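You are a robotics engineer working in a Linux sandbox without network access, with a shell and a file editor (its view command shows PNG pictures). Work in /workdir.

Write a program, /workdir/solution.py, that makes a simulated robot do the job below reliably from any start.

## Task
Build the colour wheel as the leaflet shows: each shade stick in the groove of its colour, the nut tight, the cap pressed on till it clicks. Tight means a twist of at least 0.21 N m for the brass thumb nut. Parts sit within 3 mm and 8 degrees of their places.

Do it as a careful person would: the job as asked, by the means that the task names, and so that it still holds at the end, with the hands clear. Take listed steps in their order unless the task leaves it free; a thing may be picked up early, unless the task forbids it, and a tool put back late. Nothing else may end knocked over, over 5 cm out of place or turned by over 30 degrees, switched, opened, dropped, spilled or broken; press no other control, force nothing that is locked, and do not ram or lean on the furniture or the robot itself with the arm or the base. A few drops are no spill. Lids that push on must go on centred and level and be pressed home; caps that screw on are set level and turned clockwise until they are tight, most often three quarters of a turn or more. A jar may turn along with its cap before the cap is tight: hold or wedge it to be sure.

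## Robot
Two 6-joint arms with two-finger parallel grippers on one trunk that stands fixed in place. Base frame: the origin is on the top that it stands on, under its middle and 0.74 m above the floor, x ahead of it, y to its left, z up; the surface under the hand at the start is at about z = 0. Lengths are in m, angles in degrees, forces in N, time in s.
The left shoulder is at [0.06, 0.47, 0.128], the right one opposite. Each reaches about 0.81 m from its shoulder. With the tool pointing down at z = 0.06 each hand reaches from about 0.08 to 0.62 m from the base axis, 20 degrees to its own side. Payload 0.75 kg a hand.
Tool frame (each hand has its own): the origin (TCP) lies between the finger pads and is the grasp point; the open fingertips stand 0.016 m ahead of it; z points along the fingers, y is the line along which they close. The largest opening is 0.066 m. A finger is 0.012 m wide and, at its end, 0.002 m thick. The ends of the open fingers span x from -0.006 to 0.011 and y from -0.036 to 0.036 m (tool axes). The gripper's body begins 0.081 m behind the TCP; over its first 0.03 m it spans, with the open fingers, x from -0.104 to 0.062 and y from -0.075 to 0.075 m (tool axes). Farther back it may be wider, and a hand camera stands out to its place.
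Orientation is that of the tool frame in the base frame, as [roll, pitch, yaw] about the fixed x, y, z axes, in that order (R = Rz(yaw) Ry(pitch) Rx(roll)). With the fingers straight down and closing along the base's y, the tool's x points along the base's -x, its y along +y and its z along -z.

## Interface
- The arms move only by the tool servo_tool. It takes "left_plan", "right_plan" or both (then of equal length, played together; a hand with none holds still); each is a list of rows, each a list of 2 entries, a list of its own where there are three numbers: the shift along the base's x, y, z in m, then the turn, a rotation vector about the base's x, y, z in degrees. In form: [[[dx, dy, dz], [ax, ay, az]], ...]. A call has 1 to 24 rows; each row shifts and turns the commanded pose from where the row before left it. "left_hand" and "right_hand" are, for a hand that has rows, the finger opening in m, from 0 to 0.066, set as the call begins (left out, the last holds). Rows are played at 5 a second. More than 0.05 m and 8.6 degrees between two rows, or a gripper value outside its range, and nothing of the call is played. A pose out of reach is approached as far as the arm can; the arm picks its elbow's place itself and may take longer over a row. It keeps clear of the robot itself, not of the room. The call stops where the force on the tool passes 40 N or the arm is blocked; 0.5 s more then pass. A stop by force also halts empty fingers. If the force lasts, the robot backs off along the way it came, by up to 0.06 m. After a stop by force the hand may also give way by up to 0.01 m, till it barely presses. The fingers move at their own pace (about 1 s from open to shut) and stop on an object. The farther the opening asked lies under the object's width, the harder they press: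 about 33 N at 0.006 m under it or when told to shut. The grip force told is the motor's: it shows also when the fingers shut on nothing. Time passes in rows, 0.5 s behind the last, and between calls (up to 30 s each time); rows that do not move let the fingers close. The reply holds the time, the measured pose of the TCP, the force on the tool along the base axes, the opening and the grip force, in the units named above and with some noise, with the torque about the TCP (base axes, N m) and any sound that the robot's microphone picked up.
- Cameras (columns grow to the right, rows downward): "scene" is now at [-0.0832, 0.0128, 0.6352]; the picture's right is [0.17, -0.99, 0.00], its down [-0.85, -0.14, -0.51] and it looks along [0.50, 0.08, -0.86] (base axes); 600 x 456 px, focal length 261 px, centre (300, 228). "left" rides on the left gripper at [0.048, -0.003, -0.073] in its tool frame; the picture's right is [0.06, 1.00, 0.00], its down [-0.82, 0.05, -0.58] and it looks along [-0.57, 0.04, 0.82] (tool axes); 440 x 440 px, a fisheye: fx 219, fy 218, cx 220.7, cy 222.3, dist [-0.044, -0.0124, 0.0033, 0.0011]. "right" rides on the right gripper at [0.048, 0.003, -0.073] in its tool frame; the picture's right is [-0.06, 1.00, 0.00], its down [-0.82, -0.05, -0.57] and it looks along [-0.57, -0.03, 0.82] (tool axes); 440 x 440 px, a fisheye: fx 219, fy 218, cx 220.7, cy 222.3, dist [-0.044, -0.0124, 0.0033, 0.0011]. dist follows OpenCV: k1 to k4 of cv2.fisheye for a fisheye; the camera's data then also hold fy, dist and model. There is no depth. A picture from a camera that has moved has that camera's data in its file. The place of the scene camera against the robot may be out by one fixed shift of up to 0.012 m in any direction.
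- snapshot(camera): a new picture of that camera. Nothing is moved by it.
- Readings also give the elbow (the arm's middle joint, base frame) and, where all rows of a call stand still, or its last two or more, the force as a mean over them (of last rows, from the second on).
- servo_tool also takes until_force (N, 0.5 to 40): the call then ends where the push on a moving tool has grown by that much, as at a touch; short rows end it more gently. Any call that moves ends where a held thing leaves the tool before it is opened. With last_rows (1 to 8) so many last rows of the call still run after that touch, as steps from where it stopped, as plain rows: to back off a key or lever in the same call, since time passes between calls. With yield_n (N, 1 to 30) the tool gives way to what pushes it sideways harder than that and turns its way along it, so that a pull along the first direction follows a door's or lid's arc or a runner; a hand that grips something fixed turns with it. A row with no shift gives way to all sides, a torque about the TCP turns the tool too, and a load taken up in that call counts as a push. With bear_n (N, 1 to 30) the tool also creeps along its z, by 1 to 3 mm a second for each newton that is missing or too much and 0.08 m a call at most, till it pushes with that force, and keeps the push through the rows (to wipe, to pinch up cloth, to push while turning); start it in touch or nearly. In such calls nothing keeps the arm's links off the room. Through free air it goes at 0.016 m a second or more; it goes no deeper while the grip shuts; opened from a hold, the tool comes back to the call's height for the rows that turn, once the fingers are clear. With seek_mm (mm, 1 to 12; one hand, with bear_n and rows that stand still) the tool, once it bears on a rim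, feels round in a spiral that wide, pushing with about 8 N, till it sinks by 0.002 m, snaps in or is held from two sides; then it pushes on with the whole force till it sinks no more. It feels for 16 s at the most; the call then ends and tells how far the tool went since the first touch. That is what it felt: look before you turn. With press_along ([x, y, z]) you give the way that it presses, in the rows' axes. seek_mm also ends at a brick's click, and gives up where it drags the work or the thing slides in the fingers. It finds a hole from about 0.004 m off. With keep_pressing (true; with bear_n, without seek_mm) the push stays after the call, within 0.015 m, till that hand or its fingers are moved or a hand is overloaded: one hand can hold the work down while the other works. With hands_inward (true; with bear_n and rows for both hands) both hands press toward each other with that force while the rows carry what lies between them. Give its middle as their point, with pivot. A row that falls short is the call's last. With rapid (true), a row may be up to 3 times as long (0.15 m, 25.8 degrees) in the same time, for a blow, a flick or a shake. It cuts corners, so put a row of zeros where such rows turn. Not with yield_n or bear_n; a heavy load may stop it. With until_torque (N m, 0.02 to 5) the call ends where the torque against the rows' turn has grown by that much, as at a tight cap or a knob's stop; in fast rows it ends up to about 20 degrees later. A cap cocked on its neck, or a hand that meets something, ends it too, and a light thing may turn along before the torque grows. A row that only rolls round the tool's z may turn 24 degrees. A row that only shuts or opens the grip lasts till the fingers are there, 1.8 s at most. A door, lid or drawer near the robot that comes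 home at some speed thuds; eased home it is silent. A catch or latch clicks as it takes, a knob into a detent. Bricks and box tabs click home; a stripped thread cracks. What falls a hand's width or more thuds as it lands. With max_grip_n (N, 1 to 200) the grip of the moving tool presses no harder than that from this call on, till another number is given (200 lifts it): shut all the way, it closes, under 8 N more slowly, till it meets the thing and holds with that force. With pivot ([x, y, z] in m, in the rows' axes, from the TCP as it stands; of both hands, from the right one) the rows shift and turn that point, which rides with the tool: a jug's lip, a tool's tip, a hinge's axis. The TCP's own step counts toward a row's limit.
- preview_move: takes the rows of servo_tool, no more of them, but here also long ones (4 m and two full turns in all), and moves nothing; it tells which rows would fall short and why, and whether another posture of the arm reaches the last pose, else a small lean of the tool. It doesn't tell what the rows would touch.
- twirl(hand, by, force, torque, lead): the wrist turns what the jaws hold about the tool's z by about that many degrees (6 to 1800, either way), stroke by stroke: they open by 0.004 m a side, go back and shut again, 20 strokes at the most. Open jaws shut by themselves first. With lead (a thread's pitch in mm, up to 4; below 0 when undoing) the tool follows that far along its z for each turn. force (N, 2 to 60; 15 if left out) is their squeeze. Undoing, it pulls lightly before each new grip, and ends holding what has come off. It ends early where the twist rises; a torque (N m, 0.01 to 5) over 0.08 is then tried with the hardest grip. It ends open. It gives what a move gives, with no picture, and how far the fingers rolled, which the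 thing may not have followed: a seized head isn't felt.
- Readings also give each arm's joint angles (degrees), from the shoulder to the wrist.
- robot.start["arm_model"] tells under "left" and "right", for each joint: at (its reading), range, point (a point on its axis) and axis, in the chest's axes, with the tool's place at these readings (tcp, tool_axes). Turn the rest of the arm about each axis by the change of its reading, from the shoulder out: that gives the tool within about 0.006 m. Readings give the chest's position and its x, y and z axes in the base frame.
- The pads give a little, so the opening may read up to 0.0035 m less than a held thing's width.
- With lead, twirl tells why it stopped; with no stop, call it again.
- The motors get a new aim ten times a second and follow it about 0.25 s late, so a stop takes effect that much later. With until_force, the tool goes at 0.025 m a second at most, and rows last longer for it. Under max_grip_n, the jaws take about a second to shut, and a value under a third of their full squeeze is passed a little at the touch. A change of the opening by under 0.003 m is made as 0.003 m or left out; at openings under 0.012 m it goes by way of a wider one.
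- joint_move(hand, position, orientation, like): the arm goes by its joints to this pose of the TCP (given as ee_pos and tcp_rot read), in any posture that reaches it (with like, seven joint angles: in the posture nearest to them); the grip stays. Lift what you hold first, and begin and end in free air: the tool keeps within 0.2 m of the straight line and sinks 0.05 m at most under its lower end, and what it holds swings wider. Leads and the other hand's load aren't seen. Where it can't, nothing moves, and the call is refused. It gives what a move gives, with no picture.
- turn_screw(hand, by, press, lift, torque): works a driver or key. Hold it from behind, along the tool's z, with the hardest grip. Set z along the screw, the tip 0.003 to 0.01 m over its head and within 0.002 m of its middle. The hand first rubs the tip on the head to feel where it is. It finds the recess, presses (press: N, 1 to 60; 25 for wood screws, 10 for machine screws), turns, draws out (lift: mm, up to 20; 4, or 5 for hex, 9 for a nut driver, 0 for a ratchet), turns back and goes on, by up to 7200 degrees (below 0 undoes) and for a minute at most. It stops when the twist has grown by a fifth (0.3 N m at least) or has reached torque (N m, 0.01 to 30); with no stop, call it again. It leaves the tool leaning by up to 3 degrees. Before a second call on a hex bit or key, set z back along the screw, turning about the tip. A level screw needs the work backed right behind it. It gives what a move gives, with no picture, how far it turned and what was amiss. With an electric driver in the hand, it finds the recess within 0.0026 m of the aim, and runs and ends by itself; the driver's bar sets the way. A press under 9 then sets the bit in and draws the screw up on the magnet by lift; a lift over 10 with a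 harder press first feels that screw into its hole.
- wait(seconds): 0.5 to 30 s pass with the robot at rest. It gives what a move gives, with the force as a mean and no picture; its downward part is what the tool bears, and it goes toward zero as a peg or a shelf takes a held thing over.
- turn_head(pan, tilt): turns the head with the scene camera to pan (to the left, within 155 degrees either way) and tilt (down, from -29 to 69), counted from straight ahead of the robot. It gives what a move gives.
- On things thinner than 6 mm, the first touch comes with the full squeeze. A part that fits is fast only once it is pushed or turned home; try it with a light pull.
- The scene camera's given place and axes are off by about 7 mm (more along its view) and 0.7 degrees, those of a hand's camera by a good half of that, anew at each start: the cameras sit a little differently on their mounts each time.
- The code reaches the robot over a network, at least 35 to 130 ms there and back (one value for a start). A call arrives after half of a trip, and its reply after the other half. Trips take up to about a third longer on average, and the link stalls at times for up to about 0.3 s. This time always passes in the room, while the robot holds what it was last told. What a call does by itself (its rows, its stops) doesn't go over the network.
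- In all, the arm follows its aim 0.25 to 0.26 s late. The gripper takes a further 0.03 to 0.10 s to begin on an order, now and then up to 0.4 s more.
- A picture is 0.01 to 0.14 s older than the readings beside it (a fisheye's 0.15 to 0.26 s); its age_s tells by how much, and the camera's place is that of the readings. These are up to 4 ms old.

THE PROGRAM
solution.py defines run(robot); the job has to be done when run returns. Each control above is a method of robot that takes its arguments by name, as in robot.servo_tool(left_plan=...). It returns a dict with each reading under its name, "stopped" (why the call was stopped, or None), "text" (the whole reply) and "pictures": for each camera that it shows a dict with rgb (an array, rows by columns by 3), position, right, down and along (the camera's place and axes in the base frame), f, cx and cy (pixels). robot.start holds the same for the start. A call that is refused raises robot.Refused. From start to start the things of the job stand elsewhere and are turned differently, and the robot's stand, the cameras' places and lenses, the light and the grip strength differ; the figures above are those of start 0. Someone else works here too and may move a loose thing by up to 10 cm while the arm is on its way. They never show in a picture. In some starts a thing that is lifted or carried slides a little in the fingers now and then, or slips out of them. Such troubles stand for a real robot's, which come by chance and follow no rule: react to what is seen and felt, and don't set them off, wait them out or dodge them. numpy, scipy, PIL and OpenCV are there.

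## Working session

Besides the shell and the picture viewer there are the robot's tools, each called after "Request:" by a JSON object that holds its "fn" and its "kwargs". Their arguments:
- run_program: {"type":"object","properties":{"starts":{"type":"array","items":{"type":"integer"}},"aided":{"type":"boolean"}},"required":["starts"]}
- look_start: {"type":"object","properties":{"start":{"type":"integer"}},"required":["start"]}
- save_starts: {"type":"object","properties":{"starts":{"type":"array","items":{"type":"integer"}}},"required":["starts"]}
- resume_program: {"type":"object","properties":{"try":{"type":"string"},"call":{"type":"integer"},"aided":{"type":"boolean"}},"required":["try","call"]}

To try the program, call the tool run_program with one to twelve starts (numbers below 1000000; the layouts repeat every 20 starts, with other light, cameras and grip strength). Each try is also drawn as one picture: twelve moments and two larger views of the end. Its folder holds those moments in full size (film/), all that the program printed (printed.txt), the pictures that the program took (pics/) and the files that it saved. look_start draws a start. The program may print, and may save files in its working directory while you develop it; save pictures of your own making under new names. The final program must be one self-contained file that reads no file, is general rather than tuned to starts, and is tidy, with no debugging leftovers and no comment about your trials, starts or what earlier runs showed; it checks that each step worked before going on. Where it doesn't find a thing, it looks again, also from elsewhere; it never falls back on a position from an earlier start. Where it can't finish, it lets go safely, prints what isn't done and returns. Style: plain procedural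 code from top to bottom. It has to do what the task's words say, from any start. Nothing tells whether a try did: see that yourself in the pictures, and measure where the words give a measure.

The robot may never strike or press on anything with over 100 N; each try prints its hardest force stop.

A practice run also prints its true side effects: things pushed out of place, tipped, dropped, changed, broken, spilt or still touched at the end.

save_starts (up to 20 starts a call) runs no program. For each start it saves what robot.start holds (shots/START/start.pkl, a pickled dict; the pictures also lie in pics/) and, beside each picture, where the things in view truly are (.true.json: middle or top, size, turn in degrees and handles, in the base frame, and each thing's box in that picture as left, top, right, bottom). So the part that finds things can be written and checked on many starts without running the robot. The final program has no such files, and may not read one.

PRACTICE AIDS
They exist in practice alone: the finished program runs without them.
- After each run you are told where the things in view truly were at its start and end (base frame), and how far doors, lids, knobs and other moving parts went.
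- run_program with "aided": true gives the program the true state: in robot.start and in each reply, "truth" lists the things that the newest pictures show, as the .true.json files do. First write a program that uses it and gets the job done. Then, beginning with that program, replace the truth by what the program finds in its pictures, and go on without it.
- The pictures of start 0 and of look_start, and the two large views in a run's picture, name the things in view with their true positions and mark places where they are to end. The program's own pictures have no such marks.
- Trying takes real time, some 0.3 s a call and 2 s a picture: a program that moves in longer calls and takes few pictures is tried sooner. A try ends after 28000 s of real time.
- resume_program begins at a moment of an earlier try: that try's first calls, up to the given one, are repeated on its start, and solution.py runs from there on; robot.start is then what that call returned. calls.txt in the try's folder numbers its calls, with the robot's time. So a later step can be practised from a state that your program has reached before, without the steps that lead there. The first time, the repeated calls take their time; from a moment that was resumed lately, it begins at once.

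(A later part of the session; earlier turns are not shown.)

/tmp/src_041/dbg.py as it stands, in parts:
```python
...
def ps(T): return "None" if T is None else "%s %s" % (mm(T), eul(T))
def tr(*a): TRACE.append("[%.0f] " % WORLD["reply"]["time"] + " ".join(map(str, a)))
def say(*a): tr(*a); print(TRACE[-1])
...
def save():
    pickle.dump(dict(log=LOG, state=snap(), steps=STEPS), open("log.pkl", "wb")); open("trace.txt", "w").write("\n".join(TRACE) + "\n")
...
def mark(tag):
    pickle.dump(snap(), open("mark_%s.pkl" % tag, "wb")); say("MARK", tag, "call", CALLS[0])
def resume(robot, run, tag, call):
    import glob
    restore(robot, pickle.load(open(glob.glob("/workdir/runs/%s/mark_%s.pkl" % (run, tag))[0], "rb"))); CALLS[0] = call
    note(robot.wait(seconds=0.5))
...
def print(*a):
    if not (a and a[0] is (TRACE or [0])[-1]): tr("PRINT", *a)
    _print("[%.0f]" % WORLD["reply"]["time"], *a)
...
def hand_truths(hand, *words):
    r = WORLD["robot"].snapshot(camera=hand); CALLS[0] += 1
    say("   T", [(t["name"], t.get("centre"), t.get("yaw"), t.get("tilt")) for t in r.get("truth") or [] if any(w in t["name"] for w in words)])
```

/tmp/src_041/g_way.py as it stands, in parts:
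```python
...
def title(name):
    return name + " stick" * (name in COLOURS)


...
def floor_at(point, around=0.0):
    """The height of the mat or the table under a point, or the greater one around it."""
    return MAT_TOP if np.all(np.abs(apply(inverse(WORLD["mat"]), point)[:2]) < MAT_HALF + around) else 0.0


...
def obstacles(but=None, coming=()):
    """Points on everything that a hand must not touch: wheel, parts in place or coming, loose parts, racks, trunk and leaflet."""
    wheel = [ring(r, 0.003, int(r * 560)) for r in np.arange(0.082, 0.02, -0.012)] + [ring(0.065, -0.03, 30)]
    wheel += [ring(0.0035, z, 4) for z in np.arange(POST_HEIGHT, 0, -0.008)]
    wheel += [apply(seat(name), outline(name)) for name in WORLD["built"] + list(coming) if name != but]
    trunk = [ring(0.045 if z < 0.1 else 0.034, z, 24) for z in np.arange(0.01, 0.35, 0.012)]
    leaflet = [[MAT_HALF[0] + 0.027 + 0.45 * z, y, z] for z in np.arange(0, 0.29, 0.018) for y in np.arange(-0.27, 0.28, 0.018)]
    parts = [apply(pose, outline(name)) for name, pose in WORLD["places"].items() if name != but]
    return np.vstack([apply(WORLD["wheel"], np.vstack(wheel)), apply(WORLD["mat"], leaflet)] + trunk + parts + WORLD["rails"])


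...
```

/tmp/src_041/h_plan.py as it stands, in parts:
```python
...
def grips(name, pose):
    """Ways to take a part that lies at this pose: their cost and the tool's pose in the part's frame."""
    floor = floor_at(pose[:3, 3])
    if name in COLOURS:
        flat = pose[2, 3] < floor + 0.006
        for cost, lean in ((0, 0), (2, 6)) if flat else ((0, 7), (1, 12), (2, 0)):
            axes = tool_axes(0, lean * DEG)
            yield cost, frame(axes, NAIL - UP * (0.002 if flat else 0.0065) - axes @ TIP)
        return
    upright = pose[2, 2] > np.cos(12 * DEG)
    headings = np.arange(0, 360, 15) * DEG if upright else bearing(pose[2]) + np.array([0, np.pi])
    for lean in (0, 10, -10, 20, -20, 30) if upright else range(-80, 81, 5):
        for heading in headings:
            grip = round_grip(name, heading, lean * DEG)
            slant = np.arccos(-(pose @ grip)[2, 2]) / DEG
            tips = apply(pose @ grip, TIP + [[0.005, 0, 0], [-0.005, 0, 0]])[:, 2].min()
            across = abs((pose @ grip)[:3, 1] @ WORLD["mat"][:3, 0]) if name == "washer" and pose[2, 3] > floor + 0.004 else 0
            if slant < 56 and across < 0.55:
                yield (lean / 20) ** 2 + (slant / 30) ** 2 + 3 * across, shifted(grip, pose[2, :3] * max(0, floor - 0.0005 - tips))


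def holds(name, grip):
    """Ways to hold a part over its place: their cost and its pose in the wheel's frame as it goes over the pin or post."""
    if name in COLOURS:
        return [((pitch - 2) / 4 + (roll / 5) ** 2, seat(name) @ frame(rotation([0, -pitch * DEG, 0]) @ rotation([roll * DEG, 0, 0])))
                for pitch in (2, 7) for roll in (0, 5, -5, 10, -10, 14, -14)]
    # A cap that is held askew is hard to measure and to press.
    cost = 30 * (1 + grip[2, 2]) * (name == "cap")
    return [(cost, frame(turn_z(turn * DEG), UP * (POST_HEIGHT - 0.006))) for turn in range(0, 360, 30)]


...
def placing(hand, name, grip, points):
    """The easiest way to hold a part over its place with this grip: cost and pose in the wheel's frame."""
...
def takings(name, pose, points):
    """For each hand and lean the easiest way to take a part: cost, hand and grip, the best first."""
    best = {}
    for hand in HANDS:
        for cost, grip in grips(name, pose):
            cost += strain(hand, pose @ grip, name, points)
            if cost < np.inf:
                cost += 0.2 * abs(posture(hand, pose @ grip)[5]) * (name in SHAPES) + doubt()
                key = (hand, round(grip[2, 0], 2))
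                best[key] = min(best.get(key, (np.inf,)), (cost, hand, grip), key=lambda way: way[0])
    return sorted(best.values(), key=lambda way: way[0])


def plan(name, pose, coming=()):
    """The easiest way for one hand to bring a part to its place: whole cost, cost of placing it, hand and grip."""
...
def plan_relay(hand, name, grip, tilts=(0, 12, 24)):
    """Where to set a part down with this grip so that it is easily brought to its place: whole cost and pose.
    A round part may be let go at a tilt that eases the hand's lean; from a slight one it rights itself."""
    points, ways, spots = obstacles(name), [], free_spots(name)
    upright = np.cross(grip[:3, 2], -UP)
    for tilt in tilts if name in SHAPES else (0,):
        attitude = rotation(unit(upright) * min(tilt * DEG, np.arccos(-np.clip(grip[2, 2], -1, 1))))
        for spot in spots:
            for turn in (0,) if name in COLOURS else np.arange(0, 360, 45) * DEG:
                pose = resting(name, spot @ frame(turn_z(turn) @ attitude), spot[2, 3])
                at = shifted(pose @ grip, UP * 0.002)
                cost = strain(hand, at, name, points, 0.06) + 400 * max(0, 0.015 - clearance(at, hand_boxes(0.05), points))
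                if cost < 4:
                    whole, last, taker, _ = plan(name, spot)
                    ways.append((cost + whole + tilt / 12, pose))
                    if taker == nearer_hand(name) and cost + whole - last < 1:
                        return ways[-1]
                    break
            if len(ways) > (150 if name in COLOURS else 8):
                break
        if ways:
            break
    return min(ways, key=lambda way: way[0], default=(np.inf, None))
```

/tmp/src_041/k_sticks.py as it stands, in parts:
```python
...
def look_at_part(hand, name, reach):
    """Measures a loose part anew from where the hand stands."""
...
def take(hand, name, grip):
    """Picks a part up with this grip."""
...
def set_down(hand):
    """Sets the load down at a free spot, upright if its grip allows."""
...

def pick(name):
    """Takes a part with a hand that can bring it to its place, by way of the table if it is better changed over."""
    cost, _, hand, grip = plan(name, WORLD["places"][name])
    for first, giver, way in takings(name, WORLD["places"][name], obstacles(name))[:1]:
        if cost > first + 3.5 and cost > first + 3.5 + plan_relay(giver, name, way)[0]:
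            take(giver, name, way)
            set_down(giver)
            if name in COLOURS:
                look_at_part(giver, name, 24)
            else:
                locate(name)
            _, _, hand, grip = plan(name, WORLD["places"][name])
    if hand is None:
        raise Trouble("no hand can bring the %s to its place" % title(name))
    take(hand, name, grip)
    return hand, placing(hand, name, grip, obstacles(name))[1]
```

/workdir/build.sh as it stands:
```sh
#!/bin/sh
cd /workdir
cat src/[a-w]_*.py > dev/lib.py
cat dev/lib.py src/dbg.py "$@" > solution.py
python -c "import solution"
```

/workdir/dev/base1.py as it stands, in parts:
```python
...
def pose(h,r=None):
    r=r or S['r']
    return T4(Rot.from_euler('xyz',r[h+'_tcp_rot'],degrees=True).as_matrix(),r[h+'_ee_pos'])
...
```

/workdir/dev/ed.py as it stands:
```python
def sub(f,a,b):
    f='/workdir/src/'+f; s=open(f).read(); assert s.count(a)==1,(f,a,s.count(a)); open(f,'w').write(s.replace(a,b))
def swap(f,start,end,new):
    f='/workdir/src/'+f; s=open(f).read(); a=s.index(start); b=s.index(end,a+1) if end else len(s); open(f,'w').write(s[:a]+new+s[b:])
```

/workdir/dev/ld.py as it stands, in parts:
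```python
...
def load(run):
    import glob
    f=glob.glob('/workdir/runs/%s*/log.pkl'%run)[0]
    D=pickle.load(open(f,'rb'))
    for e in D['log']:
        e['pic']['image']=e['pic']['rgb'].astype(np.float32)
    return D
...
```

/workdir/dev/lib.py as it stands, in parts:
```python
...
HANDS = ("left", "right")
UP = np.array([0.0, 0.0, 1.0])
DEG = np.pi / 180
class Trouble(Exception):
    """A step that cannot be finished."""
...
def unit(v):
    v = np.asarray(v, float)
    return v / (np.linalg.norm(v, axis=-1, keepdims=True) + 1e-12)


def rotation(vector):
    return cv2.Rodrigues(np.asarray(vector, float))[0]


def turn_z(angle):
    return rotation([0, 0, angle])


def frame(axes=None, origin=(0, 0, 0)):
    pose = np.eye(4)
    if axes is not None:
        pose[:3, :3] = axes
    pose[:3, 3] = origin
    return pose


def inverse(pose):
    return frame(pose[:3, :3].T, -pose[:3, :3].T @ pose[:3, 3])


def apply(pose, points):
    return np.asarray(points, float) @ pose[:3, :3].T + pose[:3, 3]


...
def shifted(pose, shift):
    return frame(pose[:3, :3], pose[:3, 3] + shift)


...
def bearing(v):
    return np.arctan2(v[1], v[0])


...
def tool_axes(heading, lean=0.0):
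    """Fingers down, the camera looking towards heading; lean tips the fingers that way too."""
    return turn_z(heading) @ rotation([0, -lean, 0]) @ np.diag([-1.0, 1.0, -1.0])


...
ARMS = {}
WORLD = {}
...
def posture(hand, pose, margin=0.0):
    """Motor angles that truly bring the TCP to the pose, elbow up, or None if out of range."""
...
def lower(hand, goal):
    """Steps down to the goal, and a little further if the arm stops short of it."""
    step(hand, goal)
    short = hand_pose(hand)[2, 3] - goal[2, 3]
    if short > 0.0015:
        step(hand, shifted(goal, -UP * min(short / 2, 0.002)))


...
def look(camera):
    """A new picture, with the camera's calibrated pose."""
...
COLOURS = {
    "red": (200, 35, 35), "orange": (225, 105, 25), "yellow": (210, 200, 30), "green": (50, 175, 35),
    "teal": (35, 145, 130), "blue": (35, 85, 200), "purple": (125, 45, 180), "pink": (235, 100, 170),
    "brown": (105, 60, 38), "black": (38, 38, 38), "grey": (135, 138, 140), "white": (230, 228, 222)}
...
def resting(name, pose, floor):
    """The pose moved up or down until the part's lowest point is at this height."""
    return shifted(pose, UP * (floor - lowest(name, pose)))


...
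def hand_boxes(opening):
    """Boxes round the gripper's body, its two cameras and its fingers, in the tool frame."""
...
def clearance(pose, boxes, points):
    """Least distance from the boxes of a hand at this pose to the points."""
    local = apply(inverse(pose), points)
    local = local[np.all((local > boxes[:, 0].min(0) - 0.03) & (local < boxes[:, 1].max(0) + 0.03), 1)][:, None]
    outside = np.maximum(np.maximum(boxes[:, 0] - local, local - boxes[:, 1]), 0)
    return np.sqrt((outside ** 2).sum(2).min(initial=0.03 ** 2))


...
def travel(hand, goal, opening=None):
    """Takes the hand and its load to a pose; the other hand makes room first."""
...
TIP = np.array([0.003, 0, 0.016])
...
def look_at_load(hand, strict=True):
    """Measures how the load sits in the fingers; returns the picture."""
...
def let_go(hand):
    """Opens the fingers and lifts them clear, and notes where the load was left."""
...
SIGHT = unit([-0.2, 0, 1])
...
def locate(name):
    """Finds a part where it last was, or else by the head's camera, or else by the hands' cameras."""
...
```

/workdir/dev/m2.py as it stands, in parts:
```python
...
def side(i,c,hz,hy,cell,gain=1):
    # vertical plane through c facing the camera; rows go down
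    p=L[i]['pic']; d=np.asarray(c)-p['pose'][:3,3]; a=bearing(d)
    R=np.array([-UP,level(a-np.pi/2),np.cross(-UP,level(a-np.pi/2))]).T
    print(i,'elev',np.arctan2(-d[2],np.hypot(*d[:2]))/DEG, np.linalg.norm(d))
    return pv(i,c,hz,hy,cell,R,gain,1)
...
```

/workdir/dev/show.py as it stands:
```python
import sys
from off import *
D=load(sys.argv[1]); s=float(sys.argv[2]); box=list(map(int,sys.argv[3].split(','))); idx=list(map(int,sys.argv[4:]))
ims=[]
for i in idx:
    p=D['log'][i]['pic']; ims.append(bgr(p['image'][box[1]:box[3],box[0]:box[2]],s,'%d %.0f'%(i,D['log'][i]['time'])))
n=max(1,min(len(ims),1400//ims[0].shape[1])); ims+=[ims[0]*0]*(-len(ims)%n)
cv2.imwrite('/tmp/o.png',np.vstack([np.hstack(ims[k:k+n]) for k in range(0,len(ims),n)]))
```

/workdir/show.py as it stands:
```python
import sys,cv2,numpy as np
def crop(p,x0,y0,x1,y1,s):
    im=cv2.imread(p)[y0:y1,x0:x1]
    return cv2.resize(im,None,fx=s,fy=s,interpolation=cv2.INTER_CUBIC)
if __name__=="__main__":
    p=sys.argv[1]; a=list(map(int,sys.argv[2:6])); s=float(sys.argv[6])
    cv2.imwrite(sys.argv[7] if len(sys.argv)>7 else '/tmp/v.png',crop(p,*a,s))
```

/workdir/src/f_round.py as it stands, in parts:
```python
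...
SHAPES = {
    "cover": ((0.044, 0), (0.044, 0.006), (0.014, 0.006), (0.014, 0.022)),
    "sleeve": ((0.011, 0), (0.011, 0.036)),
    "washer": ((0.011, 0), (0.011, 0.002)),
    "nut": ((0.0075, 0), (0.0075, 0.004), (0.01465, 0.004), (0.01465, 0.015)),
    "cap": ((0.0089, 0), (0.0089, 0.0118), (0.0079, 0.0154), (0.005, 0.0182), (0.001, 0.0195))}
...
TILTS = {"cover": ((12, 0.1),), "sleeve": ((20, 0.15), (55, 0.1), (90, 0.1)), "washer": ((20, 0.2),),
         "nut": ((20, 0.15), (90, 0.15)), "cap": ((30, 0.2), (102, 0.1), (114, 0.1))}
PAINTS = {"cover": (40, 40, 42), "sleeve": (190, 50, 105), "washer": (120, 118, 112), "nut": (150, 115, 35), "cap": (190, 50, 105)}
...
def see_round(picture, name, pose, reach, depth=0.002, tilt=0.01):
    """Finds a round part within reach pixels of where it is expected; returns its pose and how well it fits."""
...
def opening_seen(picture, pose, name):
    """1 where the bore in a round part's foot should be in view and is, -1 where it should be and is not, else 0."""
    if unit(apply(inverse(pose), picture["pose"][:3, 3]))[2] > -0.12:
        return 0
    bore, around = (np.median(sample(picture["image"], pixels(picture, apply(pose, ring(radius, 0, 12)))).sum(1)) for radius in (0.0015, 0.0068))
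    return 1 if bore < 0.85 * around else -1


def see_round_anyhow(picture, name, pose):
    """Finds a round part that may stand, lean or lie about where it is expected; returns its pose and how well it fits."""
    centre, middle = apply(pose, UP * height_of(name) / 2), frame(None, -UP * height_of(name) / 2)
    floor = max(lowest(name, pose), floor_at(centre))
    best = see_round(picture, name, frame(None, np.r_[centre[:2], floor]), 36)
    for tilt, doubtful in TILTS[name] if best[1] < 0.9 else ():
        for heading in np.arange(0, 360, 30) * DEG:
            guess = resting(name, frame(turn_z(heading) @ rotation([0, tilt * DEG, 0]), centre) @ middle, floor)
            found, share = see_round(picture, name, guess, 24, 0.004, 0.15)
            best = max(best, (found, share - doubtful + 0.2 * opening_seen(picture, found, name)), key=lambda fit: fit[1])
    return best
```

View /tmp/o.png

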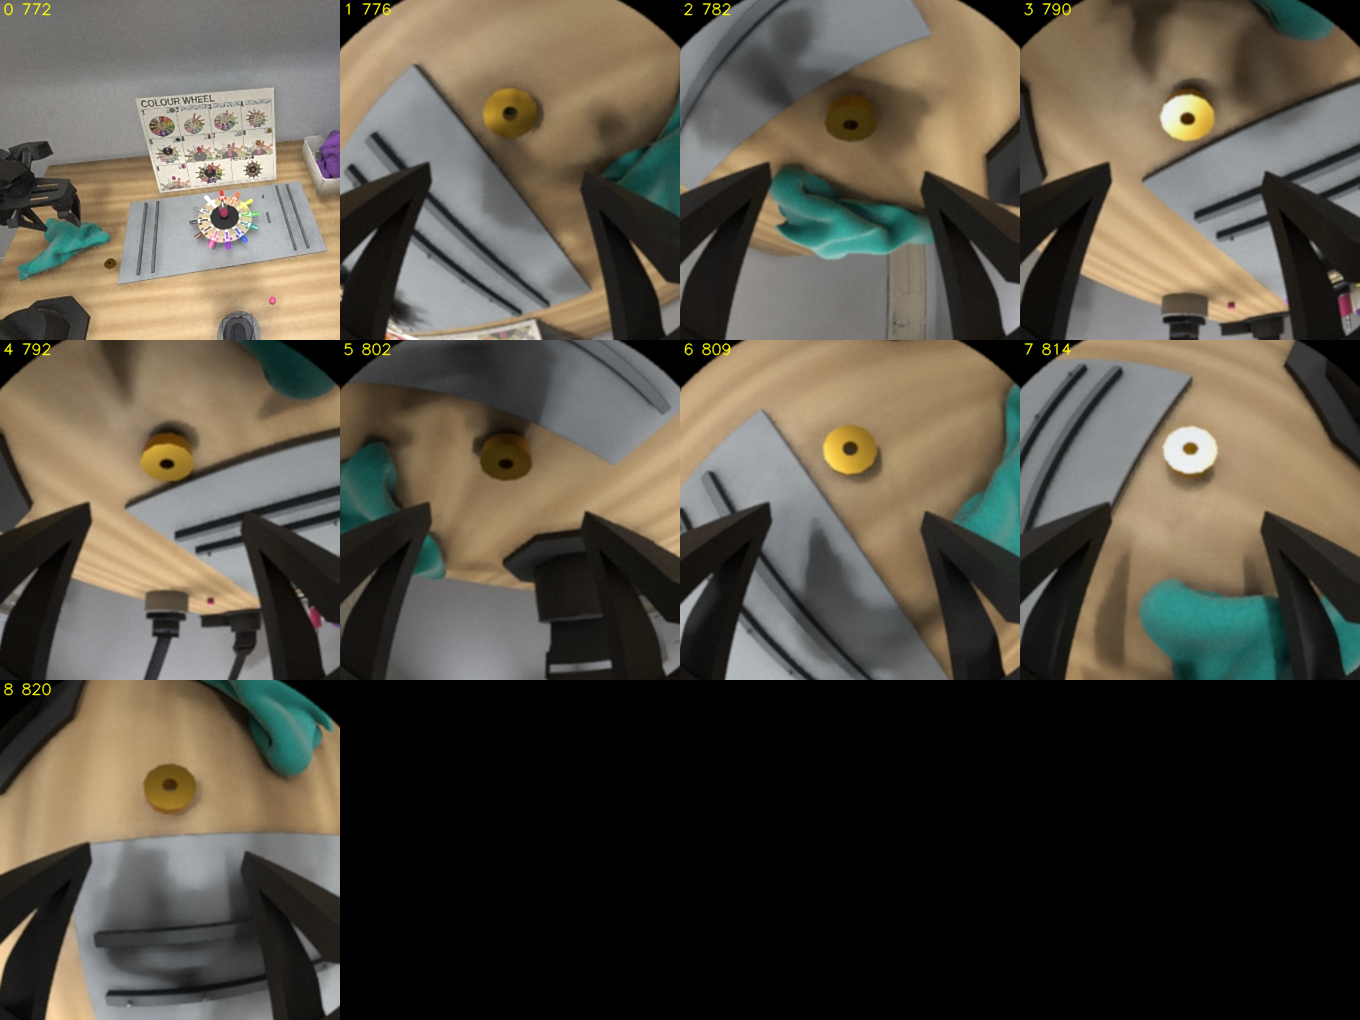

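```bash
cd /workdir && python - <<'E'
import sys; sys.path.insert(0,'/workdir/dev')
from ed import *
sub('f_round.py','((0.0075, 0), (0.0075, 0.004), (0.01465, 0.004), (0.01465, 0.015))','((0.008, 0), (0.008, 0.002), (0.01465, 0.004), (0.01465, 0.015))')
sub('h_plan.py','''    upright = pose[2, 2] > np.cos(12 * DEG)
    headings = np.arange(0, 360, 15) * DEG if upright else bearing(pose[2]) + np.array([0, np.pi])
    for lean in (0, 10, -10, 20, -20, 30) if upright else range(-80, 81, 5):
''','''    upright, most = np.cos(12 * DEG), 80 if pose[2, 2] > -0.7 else 145
    headings = np.arange(0, 360, 15) * DEG if abs(pose[2, 2]) > upright else bearing(pose[2]) + np.array([0, np.pi])
    for lean in (0, 10, -10, 20, -20, 30) if pose[2, 2] > upright else range(-most, most + 1, 5):
''')
sub('h_plan.py','''    A round part may be let go at a tilt that eases the hand's lean; from a slight one it rights itself."""''',
'''    A round part may be let go at a tilt that eases the hand's lean; from a slight one it rights itself.
    One that was taken upside down is stood on its rim, to be taken again from its other side."""''')
sub('h_plan.py','''    for tilt in tilts if name in SHAPES else (0,):''','''    for tilt in (0,) if name in COLOURS else tilts if grip[2, 2] < 0.4 else (90,) + tilts[4:]:''')
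sub('h_plan.py','''                if cost < 4:
''','''                if cost < 4 and (tilt != 90 or takings(name, pose, points)):
''')
swap('k_sticks.py','def pick(name):',None,'''def pick(name):
    """Takes a part with a hand that can bring it to its place, by way of the table if it is better changed over or turned."""
    for relays in range(3):
        cost, _, hand, grip = plan(name, WORLD["places"][name])
        first, giver, way = (takings(name, WORLD["places"][name], obstacles(name)) or [(np.inf, None, None)])[0]
        if relays == 2 or cost <= first + 3.5 or cost <= first + 3.5 + plan_relay(giver, name, way)[0]:
            break
        take(giver, name, way)
        set_down(giver)
        if name in COLOURS:
            look_at_part(giver, name, 24)
        else:
            locate(name)
    if hand is None:
        raise Trouble("no hand can bring the %s to its place" % title(name))
    take(hand, name, grip)
    return hand, placing(hand, name, grip, obstacles(name))[1]
''')
sub('g_way.py','''    parts = [apply(pose''','''    beside = [[0.08 + x, -0.35 - y, z] for x in np.arange(0, 0.2, 0.018) for y in np.arange(0, 0.25, 0.018)
              for z in (0.03, 0.06, 0.09) if z > 0.08 or x * y == 0]
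    beside += [[x, y, 0.03] for x in np.arange(-0.1, 0.11, 0.02) for y in np.arange(0.41, 0.6, 0.02)]
    parts = [apply(pose''')
sub('g_way.py','apply(WORLD["mat"], leaflet)]','apply(WORLD["mat"], leaflet + beside)]')
sub('g_way.py','''"""Points on everything that a hand must not touch: wheel, parts in place or coming, loose parts, racks, trunk and leaflet."""''','''"""Points on all that a hand must not touch: wheel, parts in place or coming, loose parts, racks, trunk, leaflet, basket, cloth."""''')
E
./build.sh; cd dev; cat > t_flip.py <<'E'
from off import *
for run in sys.argv[1:]:
    w,a=pickle.loads(pickle.load(open(f'/workdir/runs/{run}/mark_washer.pkl','rb'))); WORLD.clear(); WORLD.update(w); ARMS.update(a); WORLD['attempt']=0
    print(run, WORLD['wheel'][:2,3].round(2))
    for xy in [(0.183,0.119),(0.205,0.028),(0.236,0.341),(0.1,0),(0.1,-0.15),(0.3,0.17),(0.42,0.1),(0.42,-0.12),(0.3,-0.15),(0.2,-0.3),(0.05,0.2)]:
        p=np.r_[xy,0]; T=frame(rotation([np.pi,0,0]),np.r_[xy,floor_at(p)+0.015]); t0=time.time(); out=''
        for k in range(3):
            WORLD['places']['nut']=T
            cost,_,hand,grip=plan('nut',T); tk=takings('nut',T,obstacles('nut'))
            if not tk: out+=' | no taking'; break
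            first,giver,way=tk[0]
            lean=np.degrees(np.arccos(-way[2,2]))
            if cost<=first+3.5: out+=' | direct %s %.1f'%(hand,cost); break
            c,T2=plan_relay(giver,'nut',way)
            if cost<=first+3.5+c: out+=' | direct %s %.1f lean %.0f'%(hand,cost,np.degrees(np.arccos(-grip[2,2])) if hand else 0); break
            out+=' | %s lean %.0f cost %.1f -> %s tilt %.0f'%(giver,lean,first,T2[:2,3].round(2),np.degrees(np.arccos(T2[2,2])))
            T=T2 if T2[2,2]<0.5 else frame(None,np.r_[T2[:2,3],floor_at(T2[:3,3])])
        print(xy,out,'%.0fs'%(time.time()-t0))
E
python t_flip.py 041_start117 041_start118
```

```text
041_start117 [0.32 0.  ]
(0.183, 0.119)  | left lean 125 cost 42.9 -> [0.13 0.04] tilt 90 | direct None inf lean 0 17s
(0.205, 0.028)  | right lean 125 cost 44.4 -> [0.13 0.04] tilt 90 | direct left 8.5 8s
(0.236, 0.341)  | left lean 125 cost 45.1 -> [0.15 0.02] tilt 90 | direct right 13.3 4s
(0.1, 0)  | right lean 130 cost 45.4 -> [ 0.15 -0.02] tilt 90 | direct left 13.1 5s
(0.1, -0.15)  | right lean 125 cost 43.0 -> [ 0.13 -0.04] tilt 90 | direct None inf lean 0 19s
(0.3, 0.17)  | left lean 125 cost 42.9 -> [0.15 0.06] tilt 90 | direct right 13.2 7s
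(0.42, 0.1)  | left lean 125 cost 42.9 -> [0.15 0.06] tilt 90 | direct right 13.2 7s
(0.42, -0.12)  | right lean 130 cost 45.4 -> [ 0.15 -0.06] tilt 90 | direct right 11.7 7s
(0.3, -0.15)  | right lean 125 cost 43.2 -> [ 0.13 -0.04] tilt 90 | direct None inf lean 0 17s
(0.2, -0.3)  | right lean 125 cost 43.0 -> [ 0.12 -0.06] tilt 90 | direct None inf lean 0 22s
(0.05, 0.2)  | right lean 125 cost 42.7 -> [ 0.15 -0.02] tilt 90 | direct right 8.0 5s
041_start118 [ 0.25 -0.03]
(0.183, 0.119)  | left lean 125 cost 42.9 -> [0.13 0.08] tilt 90 | direct right 16.4 5s
(0.205, 0.028)  | no taking 3s
(0.236, 0.341)  | left lean 125 cost 43.0 -> [0.13 0.08] tilt 90 | direct right 11.7 5s
(0.1, 0)  | no taking 3s
(0.1, -0.15)  | right lean 125 cost 43.0 -> [ 0.1 -0.1] tilt 90 | direct left 13.5 6s
(0.3, 0.17)  | left lean 125 cost 42.9 -> [0.12 0.06] tilt 90 | direct right 14.7 4s
(0.42, 0.1)  | right lean 125 cost 42.7 -> [ 0.1 -0.1] tilt 90 | direct left 11.8 5s
(0.42, -0.12)  | right lean 125 cost 42.8 -> [ 0.1 -0.1] tilt 90 | direct left 11.8 5s
(0.3, -0.15)  | right lean 125 cost 42.9 -> [ 0.1 -0.1] tilt 90 | direct left 13.5 5s
(0.2, -0.3)  | right lean 125 cost 43.0 -> [ 0.1 -0.1] tilt 90 | direct left 11.8 5s
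(0.05, 0.2)  | right lean 125 cost 42.7 -> [ 0.1 -0.1] tilt 90 | direct left 14.7 6s
```

```bash
cd /workdir/dev; cat > /tmp/a.py <<'E'
import sys; sys.path.insert(0,'/workdir/dev')
from off import *
run='041_start117'
w,a=pickle.loads(pickle.load(open(f'/workdir/runs/{run}/mark_washer.pkl','rb'))); WORLD.clear(); WORLD.update(w); ARMS.update(a); WORLD['attempt']=0
for xy in ((0.183,0.119),(0.3,-0.15),(0.3,0.17)):
    T=frame(rotation([np.pi,0,0]),np.r_[xy,0.023]); WORLD['places']['nut']=T
    first,giver,way=takings('nut',T,obstacles('nut'))[0]
    c,T2=plan_relay(giver,'nut',way); WORLD['places']['nut']=T2; print(T2.round(3))
    for first,giver,way in takings('nut',T2,obstacles('nut')):
        print(round(first,1),giver,round(np.degrees(np.arctan2(-way[2,0],-way[2,2]))), plan_relay(giver,'nut',way)[0])
E
python /tmp/a.py
```

```text
[[-0.5  -0.5  -0.71  0.13]
 [ 0.5   0.5  -0.71  0.04]
 [ 0.71 -0.71  0.    0.01]
 [ 0.    0.    0.    1.  ]]
17.7 right -80 inf
18.0 left -80 inf
[[-0.   -0.71 -0.71  0.13]
 [ 0.   -0.71  0.71 -0.04]
 [-1.    0.    0.    0.01]
 [ 0.    0.    0.    1.  ]]
17.6 left -80 inf
18.0 right -80 inf
[[ 0.    0.71  0.71  0.14]
 [-0.    0.71 -0.71  0.06]
 [-1.    0.    0.    0.01]
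 [ 0.    0.    0.    1.  ]]
12.8 left 70 1.2602451169957898
12.9 right -70 2.3940615195017982
13.1 right 70 1.4092142560406735
13.2 left -70 2.2473772272798054
14.4 left 75 2.2697714439201166
14.5 right -75 inf
14.7 right 75 2.2788729705396116
14.8 left -75 inf
16.2 left 80 2.3278044333665675
16.3 right -80 inf
16.5 right 80 2.396247021003771
16.6 left -80 inf
```

```bash
cd /workdir && python - <<'E'
import sys; sys.path.insert(0,'/workdir/dev')
from ed import *
sub('h_plan.py','''(tilt != 90 or takings(name, pose, points))''','''(tilt != 90 or takings(name, pose, points)[0][0] < 9)''')
sub('h_plan.py','''    return sorted(best.values(), key=lambda way: way[0])''','''    return sorted(best.values(), key=lambda way: way[0]) or [(np.inf, None, None)]''')
sub('k_sticks.py','''(takings(name, WORLD["places"][name], obstacles(name)) or [(np.inf, None, None)])[0]''','''takings(name, WORLD["places"][name], obstacles(name))[0]''')
sub('h_plan.py','''    # A cap that is held askew is hard to measure and to press.
    cost = 30 * (1 + grip[2, 2]) * (name == "cap")''','''    # A part that is held much askew is hard to measure, and a cap hard to press.
    cost = 30 * (1 + grip[2, 2]) * (name == "cap" or grip[2, 2] > -0.85)''')
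E
./build.sh; cd dev; sed -i 's/if not tk:/if tk[0][1] is None:/' t_flip.py; python t_flip.py 041_start117 041_start118 041_start113 040_start131
```

```text
Still running in the background as job /tmp/bash_jobs.1000/205adbad96f2 (pid 10209).
```

```bash
sleep 60; cat /tmp/bash_jobs.1000/205adbad96f2/stdout; nproc
```

```text
041_start117 [0.32 0.  ]
(0.183, 0.119)  | left lean 125 cost 42.9 -> [0.12 0.08] tilt 90 | right lean 50 cost 8.3 -> [ 0.12 -0.02] tilt 12 | direct left 0.4 16s
(0.205, 0.028)  | right lean 125 cost 44.4 -> [0.13 0.04] tilt 90 | left lean 50 cost 8.3 -> [0.1  0.06] tilt 0 | direct left 0.5 14s
(0.236, 0.341)  | left lean 125 cost 45.1 -> [0.15 0.02] tilt 90 | left lean 45 cost 8.4 -> [0.22 0.12] tilt 0 | direct left 0.2 8s
(0.1, 0)  | right lean 130 cost 45.4 -> [ 0.13 -0.06] tilt 90 | left lean 50 cost 8.3 -> [ 0.12 -0.  ] tilt 12 | direct left 0.4 19s
(0.1, -0.15)  | right lean 125 cost 43.0 -> [ 0.13 -0.1 ] tilt 90 | left lean 50 cost 8.3 -> [0.15 0.06] tilt 12 | direct left 0.3 24s
(0.3, 0.17)  | left lean 125 cost 42.9 -> [0.12 0.08] tilt 90 | right lean 50 cost 8.3 -> [ 0.12 -0.02] tilt 12 | direct left 0.4 17s
(0.42, 0.1)  | left lean 125 cost 42.9 -> [0.12 0.08] tilt 90 | right lean 50 cost 8.3 -> [ 0.12 -0.02] tilt 12 | direct left 0.4 15s
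(0.42, -0.12)  | right lean 130 cost 45.4 -> [ 0.13 -0.12] tilt 90 | left lean 50 cost 8.3 -> [0.15 0.06] tilt 12 | direct left 0.3 25s
(0.3, -0.15)  | right lean 125 cost 43.2 -> [ 0.13 -0.1 ] tilt 90 | left lean 50 cost 8.3 -> [0.15 0.06] tilt 12 | direct left 0.3 25s
(0.2, -0.3)  | right lean 125 cost 43.0 -> [ 0.13 -0.1 ] tilt 90 | left lean 50 cost 8.3 -> [0.15 0.06] tilt 12 | direct left 0.3 24s
(0.05, 0.2)  | right lean 125 cost 42.7 -> [ 0.15 -0.02] tilt 90 | right lean 45 cost 7.7 -> [0.22 0.12] tilt 0 | direct left 0.2 10s
041_start118 [ 0.25 -0.03]
(0.183, 0.119)  | left lean 125 cost 42.9 -> [0.19 0.14] tilt 90 | direct left 15.1 lean 40 23s
(0.205, 0.028)  | no taking 2s
(0.236, 0.341)  | left lean 125 cost 43.0 -> [0.13 0.14] tilt 90 | left lean 40 cost 7.7 -> [0.13 0.08] tilt 0 | direct right 0.0 19s
(0.1, 0)  | no taking 3s
(0.1, -0.15)  | right lean 125 cost 43.0 -> [ 0.1  -0.18] tilt 90 | right lean 50 cost 8.5 -> [ 0.1 -0.1] tilt 12 | direct right 0.0 22s
(0.3, 0.17)  | left lean 125 cost 42.9 -> [0.1 0.1] tilt 90 | right lean 50 cost 8.8 -> [ 0.1 -0.1] tilt 12 | direct right 0.0 16s
(0.42, 0.1)  | right lean 125 cost 42.7 -> [ 0.1  -0.18] tilt 90 | right lean 40 cost 7.3 -> [ 0.1 -0.1] tilt 0 | direct right 0.0 18s
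(0.42, -0.12)  | right lean 125 cost 42.8 -> [ 0.1  -0.18] tilt 90 | right lean 40 cost 7.3 -> [ 0.1 -0.1] tilt 0 | direct right 0.0 17s
(0.3, -0.15)  | right lean 125 cost 42.9 -> [ 0.1  -0.18] tilt 90 | right lean 50 cost 8.5 -> [ 0.1 -0.1] tilt 12 | direct right 0.0 19s
(0.2, -0.3)  | right lean 125 cost 43.0 -> [ 0.1  -0.18] tilt 90 | right lean 35 cost 7.0 -> [ 0.1 -0.1] tilt 0 | direct right 0.0 17s
(0.05, 0.2)  | right lean 125 cost 42.7 -> [0.18 0.18] tilt 90 | left lean 45 cost 7.8 -> [0.31 0.1 ] tilt 0 | direct left 0.4 26s
041_start113 [0.27 0.  ]
(0.183, 0.119)  | left lean 125 cost 42.9 -> [0.1  0.14] tilt 90 | right lean 45 cost 8.3 -> [ 0.2  -0.12] tilt 0 | direct right 0.0 16s
(0.205, 0.028)  | no taking 3s
(0.236, 0.341)  | left lean 130 cost 45.6 -> [0.1  0.14] tilt 90 | right lean 45 cost 8.3 -> [ 0.2  -0.12] tilt 0 | direct right 0.0 13s
(0.1, 0)  | right lean 135 cost 51.9 -> [ 0.22 -0.14] tilt 90 | right lean 35 cost 7.6 -> [ 0.1 -0.1] tilt 0 | direct left 0.0 12s
(0.1, -0.15)  | right lean 125 cost 42.9 -> [ 0.1 -0.1] tilt 90 | left lean 50 cost 8.9 -> [0.1 0.1] tilt 12 | direct left 0.0 11s
(0.3, 0.17)  | left lean 125 cost 43.7 -> [0.1  0.16] tilt 90 | left lean 35 cost 6.9 -> [0.19 0.14] tilt 0 | direct left 0.1 15s
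(0.42, 0.1)  | direct None inf lean 0 3s
(0.42, -0.12)  | direct None inf lean 0 4s
(0.3, -0.15)  | right lean 125 cost 43.5 -> [ 0.1  -0.18] tilt 90 | right lean 40 cost 7.3 -> [ 0.1 -0.1] tilt 0 | direct left 0.0 14s
(0.2, -0.3)  | right lean 125 cost 43.3 -> [ 0.1  -0.16] tilt 90 | right lean 40 cost 7.3 -> [ 0.1  -0.08] tilt 0 | direct left 0.0 16s
(0.05, 0.2)  | left lean 125 cost 43.0 -> [0.1  0.14] tilt 90 | right lean 45 cost 8.3 -> [ 0.2  -0.12] tilt 0 | direct right 0.0 14s
040_start131 [ 0.18 -0.01]
(0.183, 0.119)  | left lean 125 cost 44.1 -> [0.25 0.14] tilt 90 | left lean 50 cost 8.7 -> [0.26 0.12] tilt 0 | direct left 0.0 23s
(0.205, 0.028)  | no taking 3s
(0.236, 0.341)  | left lean 130 cost 45.6 -> [0.25 0.14] tilt 90 | left lean 50 cost 8.9 -> [0.26 0.12] tilt 0 | direct left 0.0 21s
(0.1, 0)  | no taking 3s
(0.1, -0.15)  | right lean 125 cost 42.9 -> [ 0.12 -0.16] tilt 90 | right lean 40 cost 9.0 -> [ 0.1  -0.14] tilt 0 | direct right 0.0 7s
(0.3, 0.17)  | left lean 125 cost 43.0 -> [0.25 0.14] tilt 90 | left lean 50 cost 9.0 -> [0.26 0.12] tilt 0 | direct left 0.0 23s
(0.42, 0.1)  | right lean 125 cost 42.7 -> [ 0.13 -0.18] tilt 90 | right lean 40 cost 7.3 -> [ 0.1  -0.14] tilt 0 | direct right 0.0 10s
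(0.42, -0.12)  | left lean 125 cost 42.7 -> [0.25 0.14] tilt 90 | left lean 50 cost 8.7 -> [0.26 0.12] tilt 0 | direct left 0.0 22s
(0.3, -0.15)  | right lean 125 cost 43.0 -> [ 0.1  -0.16] tilt 90 | right lean 45 cost 7.8 -> [ 0.1  -0.14] tilt 12 | direct right 0.0 11s
(0.2, -0.3)  | right lean 125 cost 43.0 -> [ 0.12 -0.18] tilt 90 | right lean 45 cost 8.2 -> [ 0.1  -0.14] tilt 12 | direct right 0.0 18s
(0.05, 0.2)  | right lean 125 cost 42.7 -> [ 0.13 -0.18] tilt 90 | right lean 40 cost 7.3 -> [ 0.1  -0.14] tilt 0 | direct right 0.0 10s
2
```

```bash
cd /workdir && python - <<'E'
import sys; sys.path.insert(0,'/workdir/dev')
from ed import *
sub('f_round.py','''"nut": ((20, 0.15), (90, 0.15)),''','''"nut": ((20, 0.15), (90, 0.15), (180, 0.03)),''')
sub('f_round.py','''    """1 where the bore in a round part's foot should be in view and is, -1 where it should be and is not, else 0."""
    if unit(''','''    """1 where the bore in a pink part's foot should be in view and is, -1 where it should be and is not, else 0."""
    if name == "nut" or unit(''')
sub('f_round.py','''    for tilt, doubtful in TILTS[name] if best[1] < 0.9 else ():
        for heading in np.arange(0, 360, 30) * DEG:
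            guess = resting(name, frame(turn_z(heading) @ rotation([0, tilt * DEG, 0]), centre) @ middle, floor)
            found, share = see_round(picture, name, guess, 24, 0.004, 0.15)
''','''    for tilt, doubtful in TILTS[name] if best[1] < 0.9 else ():
        for heading in np.arange(0, 360, 30 if tilt < 180 else 360) * DEG:
            guess = resting(name, frame(turn_z(heading) @ rotation([0, tilt * DEG, 0]), centre) @ middle, floor)
            found, share = see_round(picture, name, guess, *(24, 0.004, 0.15) if tilt < 180 else (36,))
''')
E
cat > src/x8.py <<'E'
F = frame(rotation([np.pi, 0, 0]), UP * 0.019)
def views(point):
    points = obstacles(); n = 0
    for lean, turn, hand in ((0, 0, 0), (15, 60, 0), (30, 0, 0), (30, -60, 0), (30, 120, 0), (-10, -120, 0), (0, 30, 1), (15, -60, 1), (30, 0, 1), (30, 60, 1), (30, -120, 1)):
        hand = HANDS[hand]
        axes = tool_axes(bearing(point - ARMS[hand]["shoulder"]) + turn * DEG, lean * DEG)
        view = frame(axes, point - axes @ (0.13 * SIGHT + ARMS[hand]["mount"][:3, 3]))
        if posture(hand, shifted(view, UP * 0.02), 3 * DEG) is not None and clearance(view, hand_boxes(0.066), points) > 0.018:
            try:
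                travel(hand, view, 0.066); look(hand); tr("VIEW", hand, lean, turn)
            except Trouble as t: tr(t)
def reverse_step():
    real = WORLD["places"]["nut"]; WORLD["places"]["nut"] = real @ F
    first, giver, way = takings("nut", real @ F, obstacles("nut"))[0]
    spot = plan_relay(giver, "nut", way)[1]
    WORLD["places"]["nut"] = real; say("reverse", giver, ps(spot))
    take(giver, "nut", F @ way)
    arm = ARMS[giver]; spot = spot @ inverse(F); spot = resting("nut", spot, floor_at(spot[:3, 3]))
    travel(giver, shifted(spot @ inverse(arm["held"]), UP * 0.025))
    look_at_load(giver, False)
    goal = spot @ inverse(arm["held"])
    lower(giver, shifted(goal, UP * max(0.001, floor_at(spot[:3, 3]) + 0.001 - apply(goal, TIP)[2])))
    let_go(giver); tr("LEFT", ps(WORLD["places"]["nut"]))
def run(robot):
    try:
        resume(robot, "041_start116", "washer", CALL)
        locate("nut")
        for k in range(2):
            reverse_step()
            if k: WORLD["places"]["nut"] = resting("nut", frame(F[:3, :3], apply(WORLD["places"]["nut"], UP * 0.0095)), floor_at(WORLD["places"]["nut"][:3, 3]))
            views(apply(WORLD["places"]["nut"], UP * 0.0095)); hand_truths("right", "nut"); mark("state%d" % k)
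    except Exception:
        traceback.print_exc()
    tr("END"); save()
E
c=$(grep "BUILT washer" runs/041_start116/trace.txt | awk '{print $NF}'); echo "CALL = $c" >> src/x8.py; echo $c; ./build.sh src/x8.py
```

```text
556
```

Request:
{"fn": "resume_program", "kwargs": {"try": "041_start116", "call": 556}}

```text
start 116: the program ran to its end; ended at 866 s after 97 calls; force stops 0; side effects: none; picture: runs/045_start116/film.png
truly, at the start (base frame, m): wheel stand middle [0.265, -0.002, 0.071], turned -90.0 degrees; red shade stick middle [0.287, 0.25, 0.019], turned 90.0 degrees; orange shade stick middle [0.331, -0.23, 0.019], turned -90.0 degrees; yellow shade stick middle [0.155, 0.25, 0.019], turned 90.0 degrees; green shade stick middle [0.199, -0.23, 0.019], turned -90.0 degrees; teal shade stick middle [0.375, 0.25, 0.019], turned 90.0 degrees; blue shade stick middle [0.243, -0.23, 0.019], turned -90.0 degrees; purple shade stick middle [0.199, 0.25, 0.019], turned 90.0 degrees; pink shade stick middle [0.375, -0.23, 0.019], turned -90.0 degrees; brown shade stick middle [0.155, -0.23, 0.019], turned -90.0 degrees; black shade stick middle [0.331, 0.25, 0.019], turned 90.0 degrees; grey shade stick middle [0.287, -0.23, 0.019], turned -90.0 degrees; white shade stick middle [0.243, 0.25, 0.019], turned 90.0 degrees; black wheel cover middle [0.335, 0.145, 0.019], turned -90.0 degrees; pink grip sleeve middle [0.372, -0.101, 0.026], turned -80.0 degrees; wide washer middle [0.265, -0.14, 0.017], turned -90.0 degrees
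truly, at the end (base frame, m): wheel stand middle [0.265, -0.003, 0.071], turned -90.0 degrees; orange shade stick middle [0.323, -0.036, 0.048], turned -30.0 degrees; yellow shade stick middle [0.299, -0.06, 0.048], turned -60.0 degrees; green shade stick middle [0.265, -0.069, 0.048], turned -90.0 degrees; teal shade stick middle [0.232, -0.06, 0.048], turned -120.0 degrees; blue shade stick middle [0.208, -0.036, 0.048], turned -150.0 degrees; purple shade stick middle [0.199, -0.003, 0.048], turned 180.0 degrees; pink shade stick middle [0.207, 0.03, 0.048], turned 150.0 degrees; brown shade stick middle [0.232, 0.054, 0.048], turned 120.0 degrees; black shade stick middle [0.265, 0.064, 0.048], turned 90.0 degrees; grey shade stick middle [0.299, 0.055, 0.048], turned 59.0 degrees; white shade stick middle [0.322, 0.031, 0.048], turned 30.0 degrees; black wheel cover middle [0.265, -0.002, 0.06], turned -30.0 degrees; pink grip sleeve middle [0.265, -0.002, 0.088], turned -49.0 degrees; wide washer middle [0.265, -0.002, 0.107], turned -32.0 degrees; brass thumb nut middle [0.186, 0.139, 0.016], turned -97.0 degrees
[695] [695] reverse left [205.  160.   22.4] [-90.  75. -75.]
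[775] [775]    T []
[775] [775] MARK state0 call 602
[775] [775] reverse left [190. 140.   8.] [0. 0. 0.]
[866] [866]    T []
[866] [866] MARK state1 call 653
```

```bash
cd /workdir/dev && cut -c1-190 ../runs/045_start116/trace.txt | grep -v "travel\|wheel\|step"; n=$(grep -c "\] look" ../runs/045_start116/trace.txt); python show.py 045_start116 1.6 150,80,290,270 $(seq 0 $((n-1)))
```

```text
[695] look 0 left call 561
[695]    anyhow nut [145.  128.3   9.5] [-0.1  0.  -0. ] 0.84 True
[695]   INSPECT nut [146.5 127.5   8. ] [0. 0. 0.] True
[695] PLAN nut 0.0 0.0 left [ 1.  -1.7 18.5] [180.   0. 120.]
[695] PLAN nut 0.1 0.0 left [ 0.5 -1.9 18.5] [180.   0. 105.]
[695] PLAN nut 0.0 0.0 left [ 1.  -1.7 18.5] [180.   0. 120.]
[695] PLAN nut 0.0 0.0 left [ 1.  -1.7 18.5] [180.   0. 120.]
[695] PLAN nut 0.0 0.0 right [ 1.   1.7 18.5] [-180.    0. -120.]
[695] PLAN nut 0.0 0.0 left [ 1.  -1.7 18.5] [180.   0. 120.]
[695] PLAN nut 0.1 0.0 left [ 0.5 -1.9 18.5] [180.   0. 105.]
[695] PLAN nut 0.0 0.0 left [ 1.  -1.7 18.5] [180.   0. 120.]
[695] PLAN nut 0.0 0.0 left [ 1.  -1.7 18.5] [180.   0. 120.]
[695] reverse left [205.  160.   22.4] [-90.  75. -75.]
[712] look 1 left call 565
[712]    see nut [ 2.1  0.1 -0.6] [-0.2 -0.1  0. ] at [147.  128.4   8.9] [-0.2 -0.1  0. ] share 0.85
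[714] look 2 left call 568
[714]    see nut [ 2.7 -1.9  0.3] [-0.8 -0.3  0. ] at [149.8 126.4   9.2] [-0.8 -0.3  0. ] share 0.62
[718]    fingers 0.0 0.0272 15.8
[720] look 3 left call 573
[720]    see nut [ 1.5 -0.9  0.4] [ 0.2 -0.2 -0. ] at [150.7 125.7  23.2] [ 0.3 -0.  -0. ] share 0.59
[720]    held [ 9.5  0.8 15.8] [-159.4  -52.1  155.3] in seat [-118.7  125.4  -86.5] [0.4 0.3 0.3]
[728] look 4 left call 577
[728]    see nut [-0.6  0.5 -0.1] [-0.1  0.5 -0. ] at [223.2 166.2  46.9] [ 90.9  75.  -73.8] share 0.55
[728]    held [10.   1.1 15.2] [-159.2  -52.6  155. ] in seat [-46.3 166.2 -63.2] [ 89.8  75.1 -74.6]
[731]    fingers 0.044 0.0443 0.0
[733] LEFT [222.6 165.8  22.9] [ 89.7  75.1 -75.1]
[738] look 5 left call 584
[738] VIEW left 0 0
[740] look 6 left call 586
[740] VIEW left 15 60
[744] look 7 left call 588
[744] VIEW left 30 0
[747] look 8 left call 590
[747] VIEW left 30 -60
[754] look 9 left call 593
[754] VIEW left 30 120
[763] look 10 left call 597
[763] VIEW left -10 -120
[775] look 11 right call 601
[775] VIEW right 30 0
[775]    T []
[775] MARK state0 call 602
[775] PLAN nut 0.0 0.0 right [ 0.   2.  18.5] [-180.    0.  -90.]
[775] PLAN nut 0.1 0.0 right [ 0.5  1.9 18.5] [ 180.    0. -105.]
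[775] PLAN nut 0.0 0.0 right [ 0.   2.  18.5] [-180.    0.  -90.]
[775] PLAN nut 0.1 0.0 left [ 0.5 -1.9 18.5] [180.   0. 105.]
[775] PLAN nut 0.1 0.0 left [ 0.5 -1.9 18.5] [180.   0. 105.]
[775] PLAN nut 0.0 0.0 left [ 1.  -1.7 18.5] [180.   0. 120.]
[775] PLAN nut 0.0 0.0 left [ 1.  -1.7 18.5] [180.   0. 120.]
[775] PLAN nut 0.1 0.0 left [ 1.4 -1.4 18.5] [180.   0. 135.]
[775] PLAN nut 0.1 0.0 left [ 0.5 -1.9 18.5] [180.   0. 105.]
[775] reverse left [190. 140.   8.] [0. 0. 0.]
[794] look 12 left call 606
[794]    see nut [-1.1 -0.1 -0.1] [-1.8  0.7 -0. ] at [222.5 166.2  23.9] [ 90.4  75.1 -72.4] share 0.77
[796] look 13 left call 609
[796]    see nut [-0.2  0.1 -0.1] [ 1.4 -1.  -0. ] at [222.6 166.1  24.1] [ 88.2  75.1 -76.2] share 0.83
[800]    fingers 0.0 0.0272 15.4
[802] look 14 left call 614
[802]    see nut [-0.   1.2  0.1] [ 0.1 -0.5 -0. ] at [223.6 164.4  39.8] [ 88.   74.9 -76.5] share 0.82
[802]    held [6.4 0.6 1. ] [-10.6 -34.5  17.9] in seat [-45.9 164.4 -70.3] [ 86.9  75.  -77.3]
[810] look 15 left call 618
[810]    see nut [ 0.  -0.2 -0.4] [-0.5  0.6 -0. ] at [189.  140.5  47.5] [179.4  -0.3   0.2] share 0.77
[810]    held [6.7 0.4 0.7] [-11.  -33.9  17.8] in seat [-80.4 140.3 -62.4] [179.4  -0.    0.5]
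[815]    fingers 0.044 0.0421 0.0
[816] LEFT [190.2 139.7  27.7] [179.6  -0.5   0.2]
[823] look 16 left call 628
[823] VIEW left 0 0
[827] look 17 left call 632
[827] VIEW left 30 0
[831] look 18 left call 635
[831] VIEW left 30 -60
[839] look 19 left call 639
[839] VIEW left 30 120
[848] look 20 left call 643
[848] VIEW left -10 -120
[862] look 21 right call 649
[862] VIEW right 30 0
[866] look 22 right call 652
[866] VIEW right 30 60
[866]    T []
[866] MARK state1 call 653
[866] END
```

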